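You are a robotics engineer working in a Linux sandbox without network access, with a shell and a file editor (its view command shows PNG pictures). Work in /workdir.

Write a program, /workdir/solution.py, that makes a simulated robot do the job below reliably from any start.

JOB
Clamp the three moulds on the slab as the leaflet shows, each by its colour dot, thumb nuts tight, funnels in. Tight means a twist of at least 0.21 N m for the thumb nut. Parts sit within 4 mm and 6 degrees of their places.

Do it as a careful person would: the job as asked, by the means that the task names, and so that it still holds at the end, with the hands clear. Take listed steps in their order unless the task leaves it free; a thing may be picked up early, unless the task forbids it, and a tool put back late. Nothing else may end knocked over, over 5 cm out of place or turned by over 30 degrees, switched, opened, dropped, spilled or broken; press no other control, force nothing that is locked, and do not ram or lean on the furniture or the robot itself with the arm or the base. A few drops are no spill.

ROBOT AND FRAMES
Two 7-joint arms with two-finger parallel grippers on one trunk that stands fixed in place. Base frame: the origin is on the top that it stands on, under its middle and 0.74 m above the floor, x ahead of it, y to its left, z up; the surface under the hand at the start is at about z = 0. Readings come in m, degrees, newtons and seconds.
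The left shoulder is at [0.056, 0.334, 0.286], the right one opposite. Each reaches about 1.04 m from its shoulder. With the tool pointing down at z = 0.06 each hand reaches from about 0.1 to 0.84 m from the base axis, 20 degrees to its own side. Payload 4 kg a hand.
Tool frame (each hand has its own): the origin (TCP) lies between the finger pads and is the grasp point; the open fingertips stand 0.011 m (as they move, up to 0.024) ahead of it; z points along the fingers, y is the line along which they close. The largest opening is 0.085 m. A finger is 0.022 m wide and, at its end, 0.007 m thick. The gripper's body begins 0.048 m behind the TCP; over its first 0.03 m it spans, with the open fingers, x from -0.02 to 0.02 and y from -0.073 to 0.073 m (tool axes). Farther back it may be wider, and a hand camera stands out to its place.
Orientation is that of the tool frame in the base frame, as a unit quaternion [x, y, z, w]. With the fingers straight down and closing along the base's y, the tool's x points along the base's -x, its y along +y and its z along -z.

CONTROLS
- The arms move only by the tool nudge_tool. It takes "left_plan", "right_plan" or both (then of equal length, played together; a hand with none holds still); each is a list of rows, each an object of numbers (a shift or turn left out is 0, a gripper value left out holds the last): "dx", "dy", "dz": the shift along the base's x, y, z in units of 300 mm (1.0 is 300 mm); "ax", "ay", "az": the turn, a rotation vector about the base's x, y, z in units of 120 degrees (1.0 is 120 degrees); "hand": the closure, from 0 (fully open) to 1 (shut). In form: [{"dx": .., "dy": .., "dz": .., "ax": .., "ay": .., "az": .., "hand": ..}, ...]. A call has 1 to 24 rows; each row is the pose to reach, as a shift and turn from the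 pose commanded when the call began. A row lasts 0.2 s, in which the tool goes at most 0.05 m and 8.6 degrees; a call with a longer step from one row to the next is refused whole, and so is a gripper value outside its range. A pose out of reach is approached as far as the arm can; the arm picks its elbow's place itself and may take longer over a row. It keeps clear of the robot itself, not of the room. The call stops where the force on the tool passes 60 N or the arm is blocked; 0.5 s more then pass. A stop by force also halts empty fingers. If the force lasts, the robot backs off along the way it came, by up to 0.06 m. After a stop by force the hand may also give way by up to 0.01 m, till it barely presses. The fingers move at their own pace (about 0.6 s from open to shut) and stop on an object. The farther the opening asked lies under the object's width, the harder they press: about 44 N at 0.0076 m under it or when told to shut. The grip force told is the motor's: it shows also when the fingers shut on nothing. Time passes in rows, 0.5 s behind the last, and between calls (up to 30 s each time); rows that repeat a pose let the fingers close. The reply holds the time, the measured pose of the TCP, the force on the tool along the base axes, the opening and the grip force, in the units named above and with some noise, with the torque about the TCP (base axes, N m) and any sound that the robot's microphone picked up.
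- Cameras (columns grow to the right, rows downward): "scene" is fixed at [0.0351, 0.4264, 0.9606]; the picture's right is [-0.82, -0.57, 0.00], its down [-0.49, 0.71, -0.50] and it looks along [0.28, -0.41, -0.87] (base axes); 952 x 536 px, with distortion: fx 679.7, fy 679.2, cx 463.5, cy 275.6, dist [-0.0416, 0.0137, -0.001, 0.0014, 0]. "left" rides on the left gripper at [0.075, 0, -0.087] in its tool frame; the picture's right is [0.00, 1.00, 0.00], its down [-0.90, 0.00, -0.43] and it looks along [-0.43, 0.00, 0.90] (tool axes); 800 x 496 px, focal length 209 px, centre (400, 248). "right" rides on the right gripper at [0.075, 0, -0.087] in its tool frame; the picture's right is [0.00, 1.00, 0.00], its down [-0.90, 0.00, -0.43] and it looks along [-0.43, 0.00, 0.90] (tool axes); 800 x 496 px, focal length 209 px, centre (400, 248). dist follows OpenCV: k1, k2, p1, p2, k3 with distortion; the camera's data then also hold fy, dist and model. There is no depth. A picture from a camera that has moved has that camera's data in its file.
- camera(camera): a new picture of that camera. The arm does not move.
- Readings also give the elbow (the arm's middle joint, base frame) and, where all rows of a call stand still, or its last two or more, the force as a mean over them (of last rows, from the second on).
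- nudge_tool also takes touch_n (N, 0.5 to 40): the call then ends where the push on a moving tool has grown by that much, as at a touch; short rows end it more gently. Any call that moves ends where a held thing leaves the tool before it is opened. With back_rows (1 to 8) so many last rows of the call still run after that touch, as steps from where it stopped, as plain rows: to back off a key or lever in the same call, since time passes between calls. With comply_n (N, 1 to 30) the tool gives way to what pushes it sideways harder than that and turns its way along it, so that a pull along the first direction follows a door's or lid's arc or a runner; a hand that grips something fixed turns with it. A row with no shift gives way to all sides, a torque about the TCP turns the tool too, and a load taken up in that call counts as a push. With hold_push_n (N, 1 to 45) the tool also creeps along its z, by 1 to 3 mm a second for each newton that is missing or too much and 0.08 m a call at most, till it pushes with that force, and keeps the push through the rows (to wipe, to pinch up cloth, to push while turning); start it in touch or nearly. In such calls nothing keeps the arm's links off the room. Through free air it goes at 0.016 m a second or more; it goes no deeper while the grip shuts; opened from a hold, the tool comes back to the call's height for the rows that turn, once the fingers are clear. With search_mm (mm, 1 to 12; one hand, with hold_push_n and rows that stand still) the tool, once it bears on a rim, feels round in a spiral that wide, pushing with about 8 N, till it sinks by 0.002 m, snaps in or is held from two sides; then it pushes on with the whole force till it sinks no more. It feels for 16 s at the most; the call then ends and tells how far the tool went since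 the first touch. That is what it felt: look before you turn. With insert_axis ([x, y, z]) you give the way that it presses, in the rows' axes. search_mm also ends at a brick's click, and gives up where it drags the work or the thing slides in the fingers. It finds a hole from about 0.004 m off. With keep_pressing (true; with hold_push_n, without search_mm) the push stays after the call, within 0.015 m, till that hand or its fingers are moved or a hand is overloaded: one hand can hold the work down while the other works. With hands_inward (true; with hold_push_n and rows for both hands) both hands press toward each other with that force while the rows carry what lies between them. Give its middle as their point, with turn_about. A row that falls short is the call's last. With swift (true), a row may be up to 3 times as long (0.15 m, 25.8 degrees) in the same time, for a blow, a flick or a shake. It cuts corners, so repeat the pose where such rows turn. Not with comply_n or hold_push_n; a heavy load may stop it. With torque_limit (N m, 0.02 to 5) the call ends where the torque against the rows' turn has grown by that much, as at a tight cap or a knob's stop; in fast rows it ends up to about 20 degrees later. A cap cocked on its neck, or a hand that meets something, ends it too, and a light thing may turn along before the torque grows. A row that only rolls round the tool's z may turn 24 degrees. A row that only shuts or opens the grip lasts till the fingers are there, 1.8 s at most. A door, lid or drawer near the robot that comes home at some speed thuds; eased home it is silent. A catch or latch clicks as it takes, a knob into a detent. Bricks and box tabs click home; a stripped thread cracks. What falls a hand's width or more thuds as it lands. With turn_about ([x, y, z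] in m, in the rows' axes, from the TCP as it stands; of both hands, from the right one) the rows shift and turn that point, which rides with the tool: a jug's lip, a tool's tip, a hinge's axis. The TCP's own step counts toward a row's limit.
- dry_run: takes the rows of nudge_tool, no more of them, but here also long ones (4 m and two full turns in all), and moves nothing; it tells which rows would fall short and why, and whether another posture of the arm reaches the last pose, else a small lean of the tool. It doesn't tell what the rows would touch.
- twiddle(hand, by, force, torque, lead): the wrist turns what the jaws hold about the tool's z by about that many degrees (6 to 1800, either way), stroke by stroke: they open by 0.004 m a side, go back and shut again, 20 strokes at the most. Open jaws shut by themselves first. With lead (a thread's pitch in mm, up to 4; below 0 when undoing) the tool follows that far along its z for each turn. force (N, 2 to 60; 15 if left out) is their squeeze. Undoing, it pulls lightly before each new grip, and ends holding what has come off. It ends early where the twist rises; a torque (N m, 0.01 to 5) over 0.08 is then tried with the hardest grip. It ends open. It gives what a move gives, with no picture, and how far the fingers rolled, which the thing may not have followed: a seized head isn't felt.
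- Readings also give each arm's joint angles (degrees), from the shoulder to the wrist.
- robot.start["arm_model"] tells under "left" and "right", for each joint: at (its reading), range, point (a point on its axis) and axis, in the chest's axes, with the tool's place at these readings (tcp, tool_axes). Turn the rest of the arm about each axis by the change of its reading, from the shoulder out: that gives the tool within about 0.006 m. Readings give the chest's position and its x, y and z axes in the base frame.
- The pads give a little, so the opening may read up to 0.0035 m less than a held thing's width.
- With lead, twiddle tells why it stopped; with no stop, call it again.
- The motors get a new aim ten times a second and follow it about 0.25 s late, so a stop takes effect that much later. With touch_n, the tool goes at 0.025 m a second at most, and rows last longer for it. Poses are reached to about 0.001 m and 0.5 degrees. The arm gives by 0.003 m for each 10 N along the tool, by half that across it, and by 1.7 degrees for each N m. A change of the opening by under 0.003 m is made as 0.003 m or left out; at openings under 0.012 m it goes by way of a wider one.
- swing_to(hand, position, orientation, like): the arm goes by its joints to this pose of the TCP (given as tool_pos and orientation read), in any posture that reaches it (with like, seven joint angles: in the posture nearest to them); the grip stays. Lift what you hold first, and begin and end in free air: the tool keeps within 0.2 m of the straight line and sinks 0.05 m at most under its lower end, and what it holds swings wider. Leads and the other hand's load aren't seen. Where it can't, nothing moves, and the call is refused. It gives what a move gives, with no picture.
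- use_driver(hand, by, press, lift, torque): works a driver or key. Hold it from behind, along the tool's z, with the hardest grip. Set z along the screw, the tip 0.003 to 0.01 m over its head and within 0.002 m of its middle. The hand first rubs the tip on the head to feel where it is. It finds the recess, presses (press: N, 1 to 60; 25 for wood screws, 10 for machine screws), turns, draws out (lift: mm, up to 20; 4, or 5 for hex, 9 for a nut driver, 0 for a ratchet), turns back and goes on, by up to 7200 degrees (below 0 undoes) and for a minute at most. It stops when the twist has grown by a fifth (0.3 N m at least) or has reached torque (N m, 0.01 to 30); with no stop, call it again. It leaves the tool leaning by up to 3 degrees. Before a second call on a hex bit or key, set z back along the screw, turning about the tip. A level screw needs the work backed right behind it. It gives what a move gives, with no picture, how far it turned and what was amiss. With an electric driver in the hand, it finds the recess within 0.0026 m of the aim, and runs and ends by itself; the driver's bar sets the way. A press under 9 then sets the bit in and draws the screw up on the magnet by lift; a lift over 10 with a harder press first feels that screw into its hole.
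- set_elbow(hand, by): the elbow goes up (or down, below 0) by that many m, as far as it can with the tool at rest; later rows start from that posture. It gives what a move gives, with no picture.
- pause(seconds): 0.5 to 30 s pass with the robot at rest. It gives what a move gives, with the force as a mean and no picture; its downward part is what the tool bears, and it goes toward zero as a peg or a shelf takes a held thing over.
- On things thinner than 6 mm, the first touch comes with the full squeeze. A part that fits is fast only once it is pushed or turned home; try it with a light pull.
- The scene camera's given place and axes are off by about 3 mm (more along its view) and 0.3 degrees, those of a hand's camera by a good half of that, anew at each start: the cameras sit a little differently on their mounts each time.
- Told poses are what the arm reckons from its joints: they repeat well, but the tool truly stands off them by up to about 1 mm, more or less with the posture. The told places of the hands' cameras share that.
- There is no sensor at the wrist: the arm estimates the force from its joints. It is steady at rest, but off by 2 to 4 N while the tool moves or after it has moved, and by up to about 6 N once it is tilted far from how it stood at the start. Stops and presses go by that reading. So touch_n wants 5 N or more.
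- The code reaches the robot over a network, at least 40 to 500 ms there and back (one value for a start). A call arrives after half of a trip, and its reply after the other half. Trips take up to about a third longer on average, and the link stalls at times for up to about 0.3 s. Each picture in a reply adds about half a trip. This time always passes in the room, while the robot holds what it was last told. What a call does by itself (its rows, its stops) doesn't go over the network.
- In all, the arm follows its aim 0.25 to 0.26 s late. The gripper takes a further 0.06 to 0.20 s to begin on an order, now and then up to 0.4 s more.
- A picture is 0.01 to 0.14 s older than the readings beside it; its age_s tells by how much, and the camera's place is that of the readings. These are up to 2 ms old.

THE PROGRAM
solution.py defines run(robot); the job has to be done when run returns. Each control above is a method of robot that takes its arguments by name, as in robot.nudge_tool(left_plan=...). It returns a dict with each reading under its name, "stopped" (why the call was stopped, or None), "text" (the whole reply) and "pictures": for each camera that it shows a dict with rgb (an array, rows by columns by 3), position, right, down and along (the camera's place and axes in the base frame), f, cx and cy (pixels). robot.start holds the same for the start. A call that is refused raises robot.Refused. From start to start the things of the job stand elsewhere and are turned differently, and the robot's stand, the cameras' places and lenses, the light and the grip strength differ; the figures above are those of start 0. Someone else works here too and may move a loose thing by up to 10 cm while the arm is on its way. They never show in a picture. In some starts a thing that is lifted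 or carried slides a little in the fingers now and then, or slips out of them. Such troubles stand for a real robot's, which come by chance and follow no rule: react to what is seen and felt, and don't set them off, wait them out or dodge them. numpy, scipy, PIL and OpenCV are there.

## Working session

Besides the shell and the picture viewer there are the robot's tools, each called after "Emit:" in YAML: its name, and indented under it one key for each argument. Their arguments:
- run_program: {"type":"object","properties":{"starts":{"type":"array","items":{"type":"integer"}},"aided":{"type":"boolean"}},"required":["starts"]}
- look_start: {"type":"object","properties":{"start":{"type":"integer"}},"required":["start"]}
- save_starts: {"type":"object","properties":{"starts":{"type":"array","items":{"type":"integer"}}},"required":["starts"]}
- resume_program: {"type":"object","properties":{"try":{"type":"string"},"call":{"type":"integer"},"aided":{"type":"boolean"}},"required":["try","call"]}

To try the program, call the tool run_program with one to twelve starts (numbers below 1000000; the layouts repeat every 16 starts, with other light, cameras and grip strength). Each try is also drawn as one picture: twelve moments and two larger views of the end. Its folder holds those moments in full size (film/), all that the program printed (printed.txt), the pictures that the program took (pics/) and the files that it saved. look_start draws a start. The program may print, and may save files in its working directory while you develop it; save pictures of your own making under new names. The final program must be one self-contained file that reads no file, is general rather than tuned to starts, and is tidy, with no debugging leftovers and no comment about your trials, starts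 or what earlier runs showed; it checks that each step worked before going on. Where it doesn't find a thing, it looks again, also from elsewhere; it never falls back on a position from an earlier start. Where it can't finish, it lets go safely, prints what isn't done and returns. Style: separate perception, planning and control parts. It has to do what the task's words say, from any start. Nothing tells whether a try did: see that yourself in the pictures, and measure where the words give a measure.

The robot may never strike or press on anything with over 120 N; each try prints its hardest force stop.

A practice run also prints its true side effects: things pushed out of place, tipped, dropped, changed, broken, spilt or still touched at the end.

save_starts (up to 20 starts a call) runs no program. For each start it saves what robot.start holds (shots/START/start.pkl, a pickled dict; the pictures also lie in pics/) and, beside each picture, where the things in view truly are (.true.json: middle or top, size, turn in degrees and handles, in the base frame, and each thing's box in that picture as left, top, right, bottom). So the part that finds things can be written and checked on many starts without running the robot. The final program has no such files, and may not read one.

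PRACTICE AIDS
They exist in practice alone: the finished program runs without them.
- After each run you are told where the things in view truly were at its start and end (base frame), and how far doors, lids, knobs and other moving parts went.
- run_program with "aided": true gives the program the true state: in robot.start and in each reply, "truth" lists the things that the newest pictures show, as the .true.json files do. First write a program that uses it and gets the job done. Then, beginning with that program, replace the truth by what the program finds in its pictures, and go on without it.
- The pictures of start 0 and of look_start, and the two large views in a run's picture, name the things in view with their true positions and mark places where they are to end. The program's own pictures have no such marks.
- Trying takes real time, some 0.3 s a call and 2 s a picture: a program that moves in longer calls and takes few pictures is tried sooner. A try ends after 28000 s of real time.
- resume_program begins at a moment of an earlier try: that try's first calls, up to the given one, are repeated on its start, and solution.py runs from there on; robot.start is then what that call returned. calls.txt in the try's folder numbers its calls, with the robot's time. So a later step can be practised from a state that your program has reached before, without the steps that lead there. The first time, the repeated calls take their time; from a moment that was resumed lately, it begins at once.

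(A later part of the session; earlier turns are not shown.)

Emit:
run_program:
  starts: [225,227,229,231,233,234,235,236,237,239,245,251]
  aided: true

```text
start 225: the program ran to its end; ended at 1294 s after 563 calls; force stops 0; side effects: none; picture: runs/021_start225/film.png
truly, at the start (base frame, m): clamping slab middle [0.28, 0.139, 0.045], turned 12.0 degrees; pocket frame middle [0.39, 0.453, 0.023], turned -9.0 degrees; clamp bar middle [0.324, 0.005, 0.006], turned -6.0 degrees; pink mould block middle [0.072, 0.56, 0.015], turned -174.0 degrees; pink mould cover middle [0.201, 0.603, 0.011], turned -73.0 degrees; small funnel middle [0.259, -0.031, 0.022], turned 21.0 degrees; blue mould block middle [0.326, 0.325, 0.015], turned 130.0 degrees; blue mould cover middle [0.366, 0.557, 0.011], turned -9.0 degrees; small funnel middle [0.316, -0.032, 0.015], turned -9.0 degrees; yellow mould block middle [0.442, 0.28, 0.015], turned -81.0 degrees; yellow mould cover middle [0.321, 0.678, 0.011], turned 17.0 degrees; small funnel middle [0.533, -0.043, 0.022], turned -1.0 degrees; thumb nut middle [0.382, -0.169, 0.009], turned -59.0 degrees; thumb nut middle [0.549, -0.136, 0.009], turned 58.0 degrees; funnel holder middle [0.31, -0.079, 0.014], turned -96.0 degrees; leaflet middle [0.656, 0.285, 0.133], turned -87.0 degrees
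truly, at the end (base frame, m): clamping slab middle [0.28, 0.139, 0.045], turned 12.0 degrees; pocket frame middle [0.28, 0.139, 0.045], turned 12.0 degrees; clamp bar middle [0.28, 0.14, 0.074], turned 12.0 degrees; pink mould block middle [0.222, 0.126, 0.037], turned 12.0 degrees; pink mould cover middle [0.223, 0.126, 0.057], turned -168.0 degrees; small funnel middle [0.339, 0.153, 0.086], turned 34.0 degrees; blue mould block middle [0.281, 0.139, 0.037], turned -168.0 degrees; blue mould cover middle [0.281, 0.139, 0.057], turned -168.0 degrees; small funnel middle [0.28, 0.14, 0.086], turned 93.0 degrees; yellow mould block middle [0.339, 0.152, 0.037], turned -169.0 degrees; yellow mould cover middle [0.338, 0.152, 0.057], turned 12.0 degrees; small funnel middle [0.222, 0.127, 0.086], turned 42.0 degrees; thumb nut middle [0.161, 0.113, 0.088], turned -41.0 degrees; thumb nut middle [0.399, 0.165, 0.088], turned 81.0 degrees
the pink cover is not where it was
the pink cover is not where it was
the part slipped out of the fingers
the part slipped out of the fingers
The moulds are clamped and the funnels are in.

start 227: the program ran to its end; ended at 1309 s after 575 calls; force stops 0; side effects: none; picture: runs/021_start227/film.png
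truly, at the start (base frame, m): clamping slab middle [0.215, 0.03, 0.045], turned -93.0 degrees; pocket frame middle [0.357, 0.068, 0.023], turned 90.0 degrees; clamp bar middle [0.205, -0.418, 0.006], turned -1.0 degrees; pink mould block middle [0.269, 0.295, 0.015], turned 55.0 degrees; pink mould cover middle [0.334, 0.414, 0.011], turned -137.0 degrees; small funnel middle [0.136, -0.195, 0.022], turned -33.0 degrees; blue mould block middle [0.002, 0.241, 0.015], turned -48.0 degrees; blue mould cover middle [0.026, 0.163, 0.011], turned -96.0 degrees; small funnel middle [0.274, -0.181, 0.022], turned -26.0 degrees; yellow mould block middle [0.159, 0.26, 0.015], turned -142.0 degrees; yellow mould cover middle [0.381, 0.53, 0.011], turned 135.0 degrees; small funnel middle [0.384, -0.201, 0.012], turned 16.0 degrees; thumb nut middle [-0.002, -0.215, 0.009], turned 158.0 degrees; thumb nut middle [0.177, -0.348, 0.009], turned 106.0 degrees; leaflet middle [0.566, -0.031, 0.133], turned -90.0 degrees; wood stain tin middle [0.58, 0.55, 0.059], turned -78.0 degrees
truly, at the end (base frame, m): clamping slab middle [0.215, 0.03, 0.045], turned -93.0 degrees; pocket frame middle [0.215, 0.03, 0.045], turned 88.0 degrees; clamp bar middle [0.215, 0.029, 0.074], turned 87.0 degrees; pink mould block middle [0.217, 0.089, 0.037], turned 88.0 degrees; pink mould cover middle [0.217, 0.089, 0.057], turned 88.0 degrees; small funnel middle [0.215, 0.029, 0.086], turned -5.0 degrees; blue mould block middle [0.214, 0.029, 0.037], turned -92.0 degrees; blue mould cover middle [0.214, 0.029, 0.057], turned 88.0 degrees; small funnel middle [0.212, -0.03, 0.086], turned 1.0 degrees; yellow mould block middle [0.213, -0.03, 0.037], turned -93.0 degrees; yellow mould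 cover middle [0.213, -0.03, 0.057], turned 87.0 degrees; small funnel middle [0.217, 0.088, 0.086], turned 10.0 degrees; thumb nut middle [0.22, 0.152, 0.088], turned 159.0 degrees; thumb nut middle [0.21, -0.092, 0.088], turned 44.0 degrees; lid middle [0.56, -0.51, 0.1], turned -107.0 degrees; wood stain tin middle [0.58, 0.55, 0.059], turned -78.0 degrees
The moulds are clamped and the funnels are in.

start 229: the program ran to its end; ended at 1267 s after 512 calls; force stops 0; side effects: none; picture: runs/021_start229/film.png
truly, at the start (base frame, m): clamping slab middle [0.229, 0.057, 0.045], turned -46.0 degrees; pocket frame middle [0.454, 0.151, 0.023], turned -90.0 degrees; clamp bar middle [0.252, -0.146, 0.006], turned -1.0 degrees; pink mould block middle [0.365, 0.287, 0.015], turned -22.0 degrees; pink mould cover middle [0.206, 0.42, 0.011], turned 41.0 degrees; small funnel middle [0.221, -0.293, 0.022], turned -74.0 degrees; blue mould block middle [0.359, 0.396, 0.015], turned -131.0 degrees; blue mould cover middle [0.258, 0.276, 0.011], turned -10.0 degrees; small funnel middle [0.308, -0.243, 0.033], turned -87.0 degrees; yellow mould block middle [0.649, 0.39, 0.015], turned 69.0 degrees; yellow mould cover middle [0.237, 0.568, 0.011], turned 165.0 degrees; small funnel middle [0.412, -0.273, 0.022], turned -169.0 degrees; thumb nut middle [0.182, -0.418, 0.009], turned -119.0 degrees; thumb nut middle [0.359, -0.374, 0.009], turned -173.0 degrees; leaflet middle [0.651, -0.048, 0.133], turned -89.0 degrees; funnel holder middle [0.308, -0.243, 0.014], turned -87.0 degrees
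truly, at the end (base frame, m): clamping slab middle [0.229, 0.057, 0.045], turned -47.0 degrees; pocket frame middle [0.229, 0.058, 0.045], turned -46.0 degrees; clamp bar middle [0.229, 0.057, 0.074], turned -46.0 degrees; pink mould block middle [0.189, 0.101, 0.037], turned -47.0 degrees; pink mould cover middle [0.189, 0.101, 0.057], turned -46.0 degrees; small funnel middle [0.229, 0.057, 0.086], turned 0.0 degrees; blue mould block middle [0.23, 0.057, 0.037], turned 133.0 degrees; blue mould cover middle [0.23, 0.057, 0.057], turned -46.0 degrees; small funnel middle [0.188, 0.101, 0.086], turned -133.0 degrees; yellow mould block middle [0.27, 0.014, 0.037], turned -47.0 degrees; yellow mould cover middle [0.271, 0.014, 0.057], turned 134.0 degrees; small funnel middle [0.27, 0.013, 0.086], turned -95.0 degrees; thumb nut middle [0.313, -0.031, 0.088], turned -167.0 degrees; thumb nut middle [0.145, 0.146, 0.088], turned -36.0 degrees
The moulds are clamped and the funnels are in.

start 231: the program ran to its end; ended at 1145 s after 478 calls; force stops 0; side effects: none; picture: runs/021_start231/film.png
truly, at the start (base frame, m): clamping slab middle [0.339, -0.033, 0.045], turned -173.0 degrees; pocket frame middle [0.396, 0.218, 0.023], turned 55.0 degrees; clamp bar middle [0.534, -0.165, 0.006], turned -9.0 degrees; pink mould block middle [0.374, 0.581, 0.015], turned 140.0 degrees; pink mould cover middle [0.259, 0.403, 0.011], turned -124.0 degrees; small funnel middle [0.185, -0.226, 0.012], turned -170.0 degrees; blue mould block middle [0.451, 0.416, 0.015], turned 154.0 degrees; blue mould cover middle [0.233, 0.577, 0.011], turned 93.0 degrees; small funnel middle [0.346, -0.281, 0.022], turned -72.0 degrees; yellow mould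 block middle [0.244, 0.178, 0.015], turned 39.0 degrees; yellow mould cover middle [0.56, 0.402, 0.011], turned 137.0 degrees; small funnel middle [0.341, -0.2, 0.033], turned -89.0 degrees; thumb nut middle [0.21, -0.274, 0.009], turned 15.0 degrees; thumb nut middle [0.42, -0.421, 0.009], turned 103.0 degrees; funnel holder middle [0.281, -0.201, 0.014], turned -89.0 degrees; wood stain tin middle [0.68, 0.6, 0.059], turned -78.0 degrees
truly, at the end (base frame, m): clamping slab middle [0.34, -0.033, 0.045], turned -173.0 degrees; pocket frame middle [0.339, -0.033, 0.045], turned 7.0 degrees; clamp bar middle [0.34, -0.034, 0.074], turned 7.0 degrees; pink mould block middle [0.398, -0.025, 0.037], turned 7.0 degrees; pink mould cover middle [0.397, -0.025, 0.057], turned -173.0 degrees; small funnel middle [0.339, -0.034, 0.086], turned -119.0 degrees; blue mould block middle [0.338, -0.032, 0.037], turned 7.0 degrees; blue mould cover middle [0.338, -0.032, 0.057], turned 8.0 degrees; small funnel middle [0.28, -0.04, 0.086], turned -5.0 degrees; yellow mould block middle [0.279, -0.039, 0.037], turned 7.0 degrees; yellow mould cover middle [0.278, -0.04, 0.057], turned 7.0 degrees; small funnel middle [0.4, -0.027, 0.086], turned -52.0 degrees; thumb nut middle [0.461, -0.019, 0.088], turned 25.0 degrees; thumb nut middle [0.219, -0.047, 0.088], turned 106.0 degrees
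The moulds are clamped and the funnels are in.

start 233: the program ran to its end; ended at 1210 s after 534 calls; force stops 0; side effects: none; picture: runs/021_start233/film.png
truly, at the start (base frame, m): clamping slab middle [0.264, -0.016, 0.045], turned -93.0 degrees; pocket frame middle [0.136, 0.013, 0.023], turned 93.0 degrees; clamp bar middle [0.309, -0.233, 0.006], turned -2.0 degrees; pink mould block middle [0.402, 0.016, 0.015], turned 163.0 degrees; pink mould cover middle [0.311, 0.199, 0.011], turned -50.0 degrees; small funnel middle [0.238, -0.383, 0.022], turned 18.0 degrees; blue mould block middle [0.41, 0.198, 0.015], turned 142.0 degrees; blue mould cover middle [0.341, 0.327, 0.011], turned 118.0 degrees; small funnel middle [0.295, -0.281, 0.012], turned -79.0 degrees; yellow mould block middle [0.484, 0.393, 0.015], turned -143.0 degrees; yellow mould cover middle [0.188, 0.227, 0.011], turned -111.0 degrees; small funnel middle [0.413, -0.295, 0.033], turned -80.0 degrees; thumb nut middle [0.249, -0.442, 0.009], turned 122.0 degrees; thumb nut middle [0.329, -0.395, 0.009], turned 86.0 degrees; leaflet middle [0.601, 0.014, 0.133], turned -97.0 degrees; funnel holder middle [0.354, -0.306, 0.014], turned -80.0 degrees
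truly, at the end (base frame, m): clamping slab middle [0.264, -0.016, 0.045], turned -93.0 degrees; pocket frame middle [0.265, -0.016, 0.045], turned 86.0 degrees; clamp bar middle [0.265, -0.016, 0.074], turned 87.0 degrees; pink mould block middle [0.268, 0.043, 0.037], turned -94.0 degrees; pink mould cover middle [0.268, 0.043, 0.057], turned -94.0 degrees; small funnel middle [0.261, -0.076, 0.086], turned -15.0 degrees; blue mould block middle [0.264, -0.016, 0.037], turned 86.0 degrees; blue mould cover middle [0.264, -0.017, 0.057], turned 87.0 degrees; small funnel middle [0.268, 0.044, 0.086], turned 106.0 degrees; yellow mould block middle [0.26, -0.076, 0.037], turned 86.0 degrees; yellow mould cover middle [0.26, -0.077, 0.057], turned 87.0 degrees; small funnel middle [0.264, -0.016, 0.086], turned -77.0 degrees; thumb nut middle [0.257, -0.138, 0.088], turned 93.0 degrees; thumb nut middle [0.271, 0.106, 0.088], turned 72.0 degrees; lid middle [0.61, -0.56, 0.1], turned -107.0 degrees; funnel holder middle [0.354, -0.309, 0.014], turned -78.0 degrees
the blue block is not where it was
the blue block is not where it was
The moulds are clamped and the funnels are in.

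start 234: the program ran to its end; ended at 576 s after 260 calls; force stops 0; side effects: none; picture: runs/021_start234/film.png
truly, at the start (base frame, m): clamping slab middle [0.199, 0.07, 0.045], turned -94.0 degrees; pocket frame middle [0.32, 0.277, 0.023], turned 2.0 degrees; clamp bar middle [0.386, -0.144, 0.006], turned 3.0 degrees; pink mould block middle [0.35, 0.383, 0.015], turned 158.0 degrees; pink mould cover middle [0.456, 0.567, 0.011], turned -43.0 degrees; small funnel middle [0.242, -0.144, 0.022], turned -61.0 degrees; blue mould block middle [0.55, 0.409, 0.015], turned 114.0 degrees; blue mould cover middle [0.15, 0.484, 0.011], turned -97.0 degrees; small funnel middle [0.389, -0.158, 0.034], turned -5.0 degrees; yellow mould block middle [0.329, 0.187, 0.015], turned 75.0 degrees; yellow mould cover middle [0.236, 0.42, 0.011], turned 139.0 degrees; small funnel middle [0.463, -0.146, 0.034], turned -88.0 degrees; thumb nut middle [0.145, -0.179, 0.009], turned -119.0 degrees; thumb nut middle [0.403, -0.295, 0.009], turned -79.0 degrees; leaflet middle [0.66, 0.004, 0.133], turned -89.0 degrees; funnel holder middle [0.37, -0.22, 0.014], turned -90.0 degrees
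truly, at the end (base frame, m): clamping slab middle [0.199, 0.07, 0.045], turned -94.0 degrees; pocket frame middle [0.199, 0.071, 0.045], turned -94.0 degrees; clamp bar middle [0.386, -0.144, 0.006], turned 3.0 degrees; pink mould block middle [0.35, 0.383, 0.015], turned 158.0 degrees; pink mould cover middle [0.456, 0.567, 0.011], turned -43.0 degrees; small funnel middle [0.242, -0.144, 0.022], turned -61.0 degrees; blue mould block middle [0.55, 0.409, 0.015], turned 114.0 degrees; blue mould cover middle [0.15, 0.484, 0.011], turned -97.0 degrees; small funnel middle [0.389, -0.158, 0.034], turned -5.0 degrees; yellow mould block middle [0.329, 0.187, 0.015], turned 75.0 degrees; yellow mould cover middle [0.236, 0.42, 0.011], turned 139.0 degrees; small funnel middle [0.463, -0.146, 0.034], turned -88.0 degrees; thumb nut middle [0.145, -0.179, 0.009], turned -119.0 degrees; thumb nut middle [0.403, -0.295, 0.009], turned -79.0 degrees
the part slipped out of the fingers
the frame is not to be found
the frame is not to be found
the frame is not to be found
the frame is not to be found
the frame is not to be found
the frame is not to be found
the frame is not to be found
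the frame is not to be found
Not fitted: frame, bar, nut, nut, funnel, funnel, funnel, pink block, blue block, yellow block, pink cover, blue cover, yellow cover

start 235: the program ran to its end; ended at 1359 s after 554 calls; force stops 0; side effects: none; picture: runs/021_start235/film.png
truly, at the start (base frame, m): clamping slab middle [0.367, 0.202, 0.045], turned -89.0 degrees; pocket frame middle [0.625, 0.228, 0.023], turned -11.0 degrees; clamp bar middle [0.251, 0.003, 0.006], turned -80.0 degrees; pink mould block middle [0.718, -0.01, 0.015], turned -131.0 degrees; pink mould cover middle [0.612, -0.053, 0.011], turned -114.0 degrees; small funnel middle [0.089, 0.118, 0.012], turned -157.0 degrees; blue mould block middle [0.461, -0.113, 0.015], turned 53.0 degrees; blue mould cover middle [0.504, 0.015, 0.011], turned -84.0 degrees; small funnel middle [0.247, 0.041, 0.034], turned 143.0 degrees; yellow mould block middle [0.852, -0.025, 0.015], turned -5.0 degrees; yellow mould cover middle [0.697, -0.241, 0.011], turned 88.0 degrees; small funnel middle [0.086, -0.023, 0.012], turned -89.0 degrees; thumb nut middle [0.008, 0.15, 0.009], turned -8.0 degrees; thumb nut middle [0.089, -0.138, 0.009], turned -65.0 degrees; leaflet middle [0.436, -0.264, 0.133], turned 179.0 degrees; funnel holder middle [0.149, 0.059, 0.014], turned 180.0 degrees
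truly, at the end (base frame, m): clamping slab middle [0.367, 0.202, 0.045], turned -89.0 degrees; pocket frame middle [0.367, 0.202, 0.045], turned -89.0 degrees; clamp bar middle [0.368, 0.202, 0.074], turned -89.0 degrees; pink mould block middle [0.367, 0.261, 0.037], turned -89.0 degrees; pink mould cover middle [0.367, 0.26, 0.057], turned -89.0 degrees; small funnel middle [0.368, 0.201, 0.086], turned 135.0 degrees; blue mould block middle [0.368, 0.201, 0.037], turned 91.0 degrees; blue mould cover middle [0.368, 0.2, 0.057], turned -89.0 degrees; small funnel middle [0.369, 0.143, 0.086], turned 111.0 degrees; yellow mould block middle [0.368, 0.142, 0.037], turned 91.0 degrees; yellow mould cover middle [0.368, 0.143, 0.057], turned 91.0 degrees; small funnel middle [0.367, 0.262, 0.086], turned -179.0 degrees; thumb nut middle [0.369, 0.08, 0.088], turned -84.0 degrees; thumb nut middle [0.365, 0.324, 0.088], turned -70.0 degrees
The moulds are clamped and the funnels are in.

start 236: the program ran to its end; ended at 1134 s after 492 calls; force stops 0; side effects: none; picture: runs/021_start236/film.png
truly, at the start (base frame, m): clamping slab middle [0.218, 0.005, 0.045], turned -43.0 degrees; pocket frame middle [0.463, 0.017, 0.023], turned 95.0 degrees; clamp bar middle [0.252, -0.223, 0.006], turned 167.0 degrees; pink mould block middle [0.522, 0.393, 0.015], turned 146.0 degrees; pink mould cover middle [0.511, 0.303, 0.011], turned -81.0 degrees; small funnel middle [0.26, -0.376, 0.022], turned -98.0 degrees; blue mould block middle [0.238, 0.336, 0.015], turned -12.0 degrees; blue mould cover middle [0.122, 0.212, 0.011], turned 79.0 degrees; small funnel middle [0.371, -0.365, 0.033], turned -91.0 degrees; yellow mould block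 middle [0.44, 0.243, 0.015], turned 89.0 degrees; yellow mould cover middle [0.326, 0.326, 0.011], turned -80.0 degrees; small funnel middle [0.44, -0.318, 0.022], turned 112.0 degrees; thumb nut middle [0.398, -0.461, 0.009], turned 37.0 degrees; thumb nut middle [0.489, -0.467, 0.009], turned 71.0 degrees; leaflet middle [0.639, -0.13, 0.133], turned -91.0 degrees; wood stain tin middle [0.68, 0.45, 0.059], turned -78.0 degrees
truly, at the end (base frame, m): clamping slab middle [0.218, 0.005, 0.045], turned -43.0 degrees; pocket frame middle [0.219, 0.005, 0.045], turned 137.0 degrees; clamp bar middle [0.218, 0.005, 0.074], turned 137.0 degrees; pink mould block middle [0.175, 0.045, 0.037], turned 137.0 degrees; pink mould cover middle [0.175, 0.045, 0.057], turned 137.0 degrees; small funnel middle [0.219, 0.004, 0.086], turned -140.0 degrees; blue mould block middle [0.219, 0.004, 0.037], turned -43.0 degrees; blue mould cover middle [0.219, 0.003, 0.057], turned -43.0 degrees; small funnel middle [0.174, 0.046, 0.086], turned 17.0 degrees; yellow mould block middle [0.263, -0.036, 0.037], turned 137.0 degrees; yellow mould cover middle [0.263, -0.036, 0.057], turned -43.0 degrees; small funnel middle [0.262, -0.036, 0.086], turned 129.0 degrees; thumb nut middle [0.128, 0.087, 0.088], turned 145.0 degrees; thumb nut middle [0.308, -0.078, 0.088], turned 51.0 degrees; funnel holder middle [0.371, -0.365, 0.014], turned -91.0 degrees
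the yellow block is not where it was
The moulds are clamped and the funnels are in.

start 237: the program ran to its end; ended at 1115 s after 495 calls; force stops 0; side effects: none; picture: runs/021_start237/film.png
truly, at the start (base frame, m): clamping slab middle [0.45, 0.117, 0.045], turned -91.0 degrees; pocket frame middle [0.675, 0.258, 0.023], turned -178.0 degrees; clamp bar middle [0.287, 0.114, 0.006], turned 105.0 degrees; pink mould block middle [0.438, -0.101, 0.015], turned -21.0 degrees; pink mould cover middle [0.821, -0.188, 0.011], turned -27.0 degrees; small funnel middle [0.104, 0.035, 0.022], turned -126.0 degrees; blue mould block middle [0.593, 0.026, 0.015], turned 142.0 degrees; blue mould cover middle [0.727, -0.108, 0.011], turned 156.0 degrees; small funnel middle [0.187, -0.052, 0.033], turned -177.0 degrees; yellow mould block middle [0.659, -0.185, 0.015], turned -3.0 degrees; yellow mould cover middle [0.783, 0.088, 0.011], turned -7.0 degrees; small funnel middle [0.149, -0.162, 0.012], turned 134.0 degrees; thumb nut middle [0.123, 0.113, 0.009], turned 146.0 degrees; thumb nut middle [0.056, -0.103, 0.009], turned -40.0 degrees; leaflet middle [0.527, -0.319, 0.133], turned -180.0 degrees; funnel holder middle [0.187, -0.052, 0.014], turned -177.0 degrees
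truly, at the end (base frame, m): clamping slab middle [0.45, 0.117, 0.045], turned -91.0 degrees; pocket frame middle [0.45, 0.118, 0.045], turned 89.0 degrees; clamp bar middle [0.45, 0.118, 0.074], turned 89.0 degrees; pink mould block middle [0.451, 0.177, 0.037], turned 89.0 degrees; pink mould cover middle [0.45, 0.176, 0.057], turned 89.0 degrees; small funnel middle [0.45, 0.117, 0.086], turned -68.0 degrees; blue mould block middle [0.45, 0.117, 0.037], turned 89.0 degrees; blue mould cover middle [0.45, 0.116, 0.057], turned -91.0 degrees; small funnel middle [0.449, 0.057, 0.086], turned -118.0 degrees; yellow mould block middle [0.448, 0.058, 0.037], turned 88.0 degrees; yellow mould cover middle [0.448, 0.057, 0.057], turned -92.0 degrees; small funnel middle [0.452, 0.178, 0.086], turned 136.0 degrees; thumb nut middle [0.453, 0.239, 0.088], turned 38.0 degrees; thumb nut middle [0.447, -0.005, 0.088], turned -66.0 degrees
the blue cover did not come between the fingers
the funnel is not where it was
The moulds are clamped and the funnels are in.

start 239: the program ran to its end; ended at 1438 s after 571 calls; force stops 0; side effects: none; picture: runs/021_start239/film.png
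truly, at the start (base frame, m): clamping slab middle [0.281, -0.114, 0.045], turned -158.0 degrees; pocket frame middle [0.289, 0.082, 0.023], turned 9.0 degrees; clamp bar middle [0.386, -0.313, 0.006], turned 10.0 degrees; pink mould block middle [0.317, 0.328, 0.015], turned -50.0 degrees; pink mould cover middle [0.411, 0.26, 0.011], turned 109.0 degrees; small funnel middle [0.269, -0.338, 0.034], turned -159.0 degrees; blue mould block middle [0.488, 0.099, 0.015], turned 149.0 degrees; blue mould cover middle [0.116, 0.217, 0.011], turned 18.0 degrees; small funnel middle [0.394, -0.313, 0.034], turned 23.0 degrees; yellow mould block middle [0.299, 0.199, 0.015], turned 49.0 degrees; yellow mould cover middle [0.48, 0.434, 0.011], turned 58.0 degrees; small funnel middle [0.485, -0.337, 0.022], turned 41.0 degrees; thumb nut middle [0.133, -0.282, 0.009], turned -111.0 degrees; thumb nut middle [0.36, -0.494, 0.009], turned -137.0 degrees; leaflet middle [0.678, -0.1, 0.133], turned -91.0 degrees; funnel holder middle [0.396, -0.397, 0.014], turned -80.0 degrees
truly, at the end (base frame, m): clamping slab middle [0.281, -0.115, 0.045], turned -158.0 degrees; pocket frame middle [0.28, -0.115, 0.045], turned 22.0 degrees; clamp bar middle [0.281, -0.115, 0.074], turned 22.0 degrees; pink mould block middle [0.335, -0.092, 0.037], turned -158.0 degrees; pink mould cover middle [0.334, -0.091, 0.057], turned 22.0 degrees; small funnel middle [0.226, -0.138, 0.086], turned -107.0 degrees; blue mould block middle [0.279, -0.115, 0.037], turned -158.0 degrees; blue mould cover middle [0.279, -0.115, 0.057], turned 23.0 degrees; small funnel middle [0.337, -0.091, 0.086], turned 76.0 degrees; yellow mould block middle [0.224, -0.138, 0.037], turned 22.0 degrees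; yellow mould cover middle [0.224, -0.138, 0.057], turned 23.0 degrees; small funnel middle [0.281, -0.115, 0.086], turned 124.0 degrees; thumb nut middle [0.168, -0.161, 0.088], turned -115.0 degrees; thumb nut middle [0.394, -0.069, 0.088], turned -96.0 degrees; funnel holder middle [0.396, -0.397, 0.014], turned -80.0 degrees
the yellow block is not where it was
the yellow block is not where it was
The moulds are clamped and the funnels are in.

start 245: the program ran to its end; ended at 244 s after 103 calls; force stops 0; side effects: none; picture: runs/021_start245/film.png
truly, at the start (base frame, m): clamping slab middle [0.229, 0.057, 0.045], turned -46.0 degrees; pocket frame middle [0.454, 0.151, 0.023], turned -90.0 degrees; clamp bar middle [0.252, -0.146, 0.006], turned -1.0 degrees; pink mould block middle [0.365, 0.287, 0.015], turned -22.0 degrees; pink mould cover middle [0.206, 0.42, 0.011], turned 41.0 degrees; small funnel middle [0.221, -0.293, 0.022], turned -74.0 degrees; blue mould block middle [0.359, 0.396, 0.015], turned -131.0 degrees; blue mould cover middle [0.258, 0.276, 0.011], turned -10.0 degrees; small funnel middle [0.308, -0.243, 0.033], turned -87.0 degrees; yellow mould block middle [0.649, 0.39, 0.015], turned 69.0 degrees; yellow mould cover middle [0.237, 0.568, 0.011], turned 165.0 degrees; small funnel middle [0.412, -0.273, 0.022], turned -169.0 degrees; thumb nut middle [0.182, -0.419, 0.009], turned -119.0 degrees; thumb nut middle [0.359, -0.374, 0.009], turned -173.0 degrees; wood stain tin middle [0.68, 0.55, 0.059], turned -78.0 degrees; leaflet middle [0.651, -0.048, 0.133], turned -89.0 degrees
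truly, at the end (base frame, m): clamping slab middle [0.229, 0.057, 0.045], turned -46.0 degrees; pocket frame middle [0.157, -0.017, 0.022], turned -36.0 degrees; clamp bar middle [0.252, -0.147, 0.006], turned -1.0 degrees; pink mould block middle [0.365, 0.287, 0.015], turned -22.0 degrees; pink mould cover middle [0.206, 0.42, 0.011], turned 41.0 degrees; small funnel middle [0.221, -0.293, 0.022], turned -74.0 degrees; blue mould block middle [0.359, 0.396, 0.015], turned -131.0 degrees; blue mould cover middle [0.258, 0.276, 0.011], turned -10.0 degrees; small funnel middle [0.308, -0.243, 0.033], turned -87.0 degrees; yellow mould block middle [0.649, 0.39, 0.015], turned 69.0 degrees; yellow mould cover middle [0.237, 0.568, 0.011], turned 165.0 degrees; small funnel middle [0.412, -0.273, 0.022], turned -169.0 degrees; thumb nut middle [0.182, -0.419, 0.009], turned -119.0 degrees; thumb nut middle [0.359, -0.374, 0.009], turned -173.0 degrees
the part slipped out of the fingers
there is no way to move the frame
there is no way to move the frame
there is no way to move the frame
there is no way to move the frame
there is no way to move the frame
there is no way to move the frame
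there is no way to move the frame
there is no way to move the frame
Not fitted: frame, bar, nut, nut, funnel, funnel, funnel, pink block, blue block, yellow block, pink cover, blue cover, yellow cover

start 251: the program ran to its end; ended at 1222 s after 539 calls; force stops 0; side effects: none; picture: runs/021_start251/film.png
truly, at the start (base frame, m): clamping slab middle [0.366, 0.202, 0.045], turned -89.0 degrees; pocket frame middle [0.625, 0.228, 0.023], turned -11.0 degrees; clamp bar middle [0.251, 0.003, 0.006], turned -80.0 degrees; pink mould block middle [0.718, -0.01, 0.015], turned -131.0 degrees; pink mould cover middle [0.612, -0.052, 0.011], turned -114.0 degrees; small funnel middle [0.088, 0.118, 0.012], turned -157.0 degrees; blue mould block middle [0.461, -0.113, 0.015], turned 53.0 degrees; blue mould cover middle [0.504, 0.016, 0.011], turned -84.0 degrees; small funnel middle [0.247, 0.041, 0.034], turned 143.0 degrees; yellow mould block middle [0.852, -0.025, 0.015], turned -5.0 degrees; yellow mould cover middle [0.697, -0.241, 0.011], turned 88.0 degrees; small funnel middle [0.086, -0.023, 0.012], turned -89.0 degrees; thumb nut middle [0.008, 0.15, 0.009], turned -8.0 degrees; thumb nut middle [0.089, -0.138, 0.009], turned -65.0 degrees; leaflet middle [0.436, -0.264, 0.133], turned 179.0 degrees
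truly, at the end (base frame, m): clamping slab middle [0.366, 0.202, 0.045], turned -89.0 degrees; pocket frame middle [0.366, 0.202, 0.045], turned -89.0 degrees; clamp bar middle [0.366, 0.202, 0.074], turned -89.0 degrees; pink mould block middle [0.365, 0.261, 0.037], turned -89.0 degrees; pink mould cover middle [0.365, 0.26, 0.057], turned -89.0 degrees; small funnel middle [0.367, 0.142, 0.086], turned 162.0 degrees; blue mould block middle [0.367, 0.202, 0.037], turned 91.0 degrees; blue mould cover middle [0.367, 0.202, 0.057], turned -88.0 degrees; small funnel middle [0.366, 0.202, 0.086], turned 85.0 degrees; yellow mould block middle [0.368, 0.141, 0.037], turned 91.0 degrees; yellow mould cover middle [0.368, 0.14, 0.057], turned 91.0 degrees; small funnel middle [0.365, 0.262, 0.086], turned 176.0 degrees; thumb nut middle [0.369, 0.08, 0.088], turned -105.0 degrees; thumb nut middle [0.363, 0.324, 0.088], turned -82.0 degrees
the funnel is not where it was
The moulds are clamped and the funnels are in.
```

```bash
cd /workdir; wc -l src/*.py dev/hooks.py; ls runs | tail -15; cat runs/021_start234/log.txt | tail -60
```

```text
    14 src/00_header.py
   162 src/10_geometry.py
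   323 src/20_parts.py
   202 src/30_perception.py
   315 src/35_detection.py
   143 src/36_fallen.py
   209 src/38_bench.py
   231 src/40_planning.py
   242 src/45_transfers.py
   149 src/50_control.py
   443 src/60_skills.py
   102 src/70_job.py
    53 dev/hooks.py
  2588 total
018_start223
019_start219
020_start219
021_start225
021_start227
021_start229
021_start231
021_start233
021_start234
021_start235
021_start236
021_start237
021_start239
021_start245
021_start251
  86 #40 gripped 0.054 0.054 26.3 [-0.1, -0.3, -0.3]
  88 #43 in hand d[-0.4 0.2 1.6] r[0.2 -0.4 0.1] agr 0.99 250 1 [0.07 0.05 0.09 0.18 0.07 0.03]
  94 #45 in hand d[-0.4 0.3 1.4] r[-0.1 -0.4 0.0] agr 0.96 250 1 [0.08 0.05 0.09 0.22 0.08 0.03]
  94 #45 sight slab 0.00 0 d[0.0 0.0 0.0] r[0.0 0.0 0.0] [inf inf inf inf inf inf]
  94 #45   pic o003
  94 #45 line up d[-0.4 0.5 -17.7] r[0.6 0.0 -0.3]
  97 #48 in hand d[-0.4 0.3 1.5] r[-0.3 -0.3 0.1] agr 0.97 250 1 [0.07 0.05 0.1  0.2  0.08 0.04]
  97 #48 sight slab 0.99 97 d[0.5 -1.6 -0.9] r[-0.0 0.0 -0.0] [0.08 0.44 0.22 0.07 0.08 0.05]
  97 #48   pic o004
  97 #48 line up d[1.2 0.2 0.6] r[-0.1 0.3 0.3]
 101 #52   stopped nudge_tool stopped in row 5 (right hand): the force on the tool changed by as much as was asked; the commanded pose now lies on the row's line, as far along as the tool got
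 101 #52 lowered d[-1.1 -0.5 72.7] r[0.0 -0.4 0.2] [-0.4, -2.3, -0.7]
 105 #53   stopped nudge_tool stopped in row 2 (right hand): it sank and bears again, or is held from two sides; the commanded pose is now the measured one
 105 #53 felt d[-1.9 0.9 63.7] r[1.0 -0.8 0.1] [1.2, -1.4, 1.5] True
 107 #55   stopped nudge_tool stopped in row 3 (right hand): the force on the tool changed by as much as was asked; the commanded pose now lies on the row's line, as far along as the tool got
 107 #55 lowered d[-1.8 0.8 63.5] r[1.1 -0.7 0.2] [1.0, -1.1, 0.0]
 107 #55 TROUBLE the part slipped out of the fingers
 113 #56 DROPPED frame d[200.0 68.9 102.0] r[-130.7 -122.6 -1.1] 0.0
 113 #56 LOST frame
 131 #64 guesses []
 167 #81 follow slab [(np.float64(0.81), 'd[-1.1 -1.1 1.8] r[0.1 -0.0 0.1]'), (np.float64(0.81), 'd[-1.2 -1.2 1.7] r[0.1 -0.0 0.1]')]
 167 #81 stock: missing [('frame', '')] ['pink', 'blue', 'yellow']
 167 #81 guesses []
 205 #97 follow slab [(np.float64(0.82), 'd[-0.4 -0.3 1.4] r[0.0 -0.0 0.2]'), (np.float64(0.82), 'd[-0.4 -0.2 1.4] r[0.0 -0.0 0.2]')]
 205 #97 stock: missing [('frame', '')] ['pink', 'blue', 'yellow']
 205 #97 guesses []
 205 #97 TROUBLE the frame is not to be found
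 246 #116 follow slab [(np.float64(0.8), 'd[-0.2 -0.2 1.6] r[0.1 -0.0 0.1]'), (np.float64(0.8), 'd[-0.2 -0.2 1.6] r[0.1 -0.0 0.1]')]
 246 #116 LOST nut
 246 #116 stock: missing [('frame', '')] ['pink', 'blue', 'yellow']
 246 #116 guesses []
 246 #116 TROUBLE the frame is not to be found
 285 #133 follow slab [(np.float64(0.8), 'd[0.5 -0.2 1.6] r[0.0 0.0 0.1]'), (np.float64(0.8), 'd[0.6 -0.2 1.6] r[0.0 0.0 0.1]')]
 285 #133 stock: missing [('frame', '')] ['pink', 'blue', 'yellow']
 321 #151 follow slab [(np.float64(0.83), 'd[-0.6 -0.1 1.5] r[0.0 -0.0 0.1]'), (np.float64(0.83), 'd[-0.7 -0.1 1.3] r[0.0 -0.0 0.1]')]
 321 #151 stock: missing [('frame', '')] ['pink', 'blue', 'yellow']
 321 #151 guesses []
 321 #151 TROUBLE the frame is not to be found
 361 #168 follow slab [(np.float64(0.82), 'd[0.7 -0.0 1.8] r[-0.0 -0.0 0.2]'), (np.float64(0.82), 'd[0.7 -0.0 1.8] r[-0.0 -0.0 0.2]')]
 361 #168 stock: missing [('frame', '')] ['pink', 'blue', 'yellow']
 361 #168 guesses []
 361 #168 TROUBLE the frame is not to be found
 404 #187 follow slab [(np.float64(0.84), 'd[-0.8 -0.7 1.5] r[0.0 -0.0 0.1]'), (np.float64(0.84), 'd[-0.9 -0.7 1.5] r[0.0 -0.0 0.0]')]
 404 #187 stock: missing [('frame', '')] ['pink', 'blue', 'yellow']
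 404 #187 guesses []
 404 #187 TROUBLE the frame is not to be found
 444 #204 follow slab [(np.float64(0.82), 'd[0.4 -0.2 1.3] r[0.0 -0.0 0.0]'), (np.float64(0.82), 'd[0.3 -0.2 1.3] r[0.0 -0.0 -0.0]')]
 444 #204 stock: missing [('frame', '')] ['pink', 'blue', 'yellow']
 482 #222 follow slab [(np.float64(0.82), 'd[-0.7 -0.0 1.4] r[0.1 -0.0 0.1]'), (np.float64(0.82), 'd[-0.8 -0.0 1.3] r[0.1 -0.0 0.1]')]
 482 #222 stock: missing [('frame', '')] ['pink', 'blue', 'yellow']
 482 #222 guesses []
 482 #222 TROUBLE the frame is not to be found
 523 #239 follow slab [(np.float64(0.81), 'd[0.3 -0.5 1.5] r[-0.0 -0.0 0.5]'), (np.float64(0.8), 'd[0.3 -0.5 1.5] r[-0.0 -0.0 0.5]')]
 523 #239 stock: missing [('frame', '')] ['pink', 'blue', 'yellow']
 523 #239 guesses []
 523 #239 TROUBLE the frame is not to be found
 566 #258 follow slab [(np.float64(0.82), 'd[-1.5 -0.2 1.0] r[0.0 -0.0 -0.1]'), (np.float64(0.82), 'd[-1.6 -0.2 0.9] r[0.0 -0.0 -0.1]')]
 566 #258 stock: missing [('frame', '')] ['pink', 'blue', 'yellow']
 566 #258 guesses []
 566 #258 TROUBLE the frame is not to be found
```

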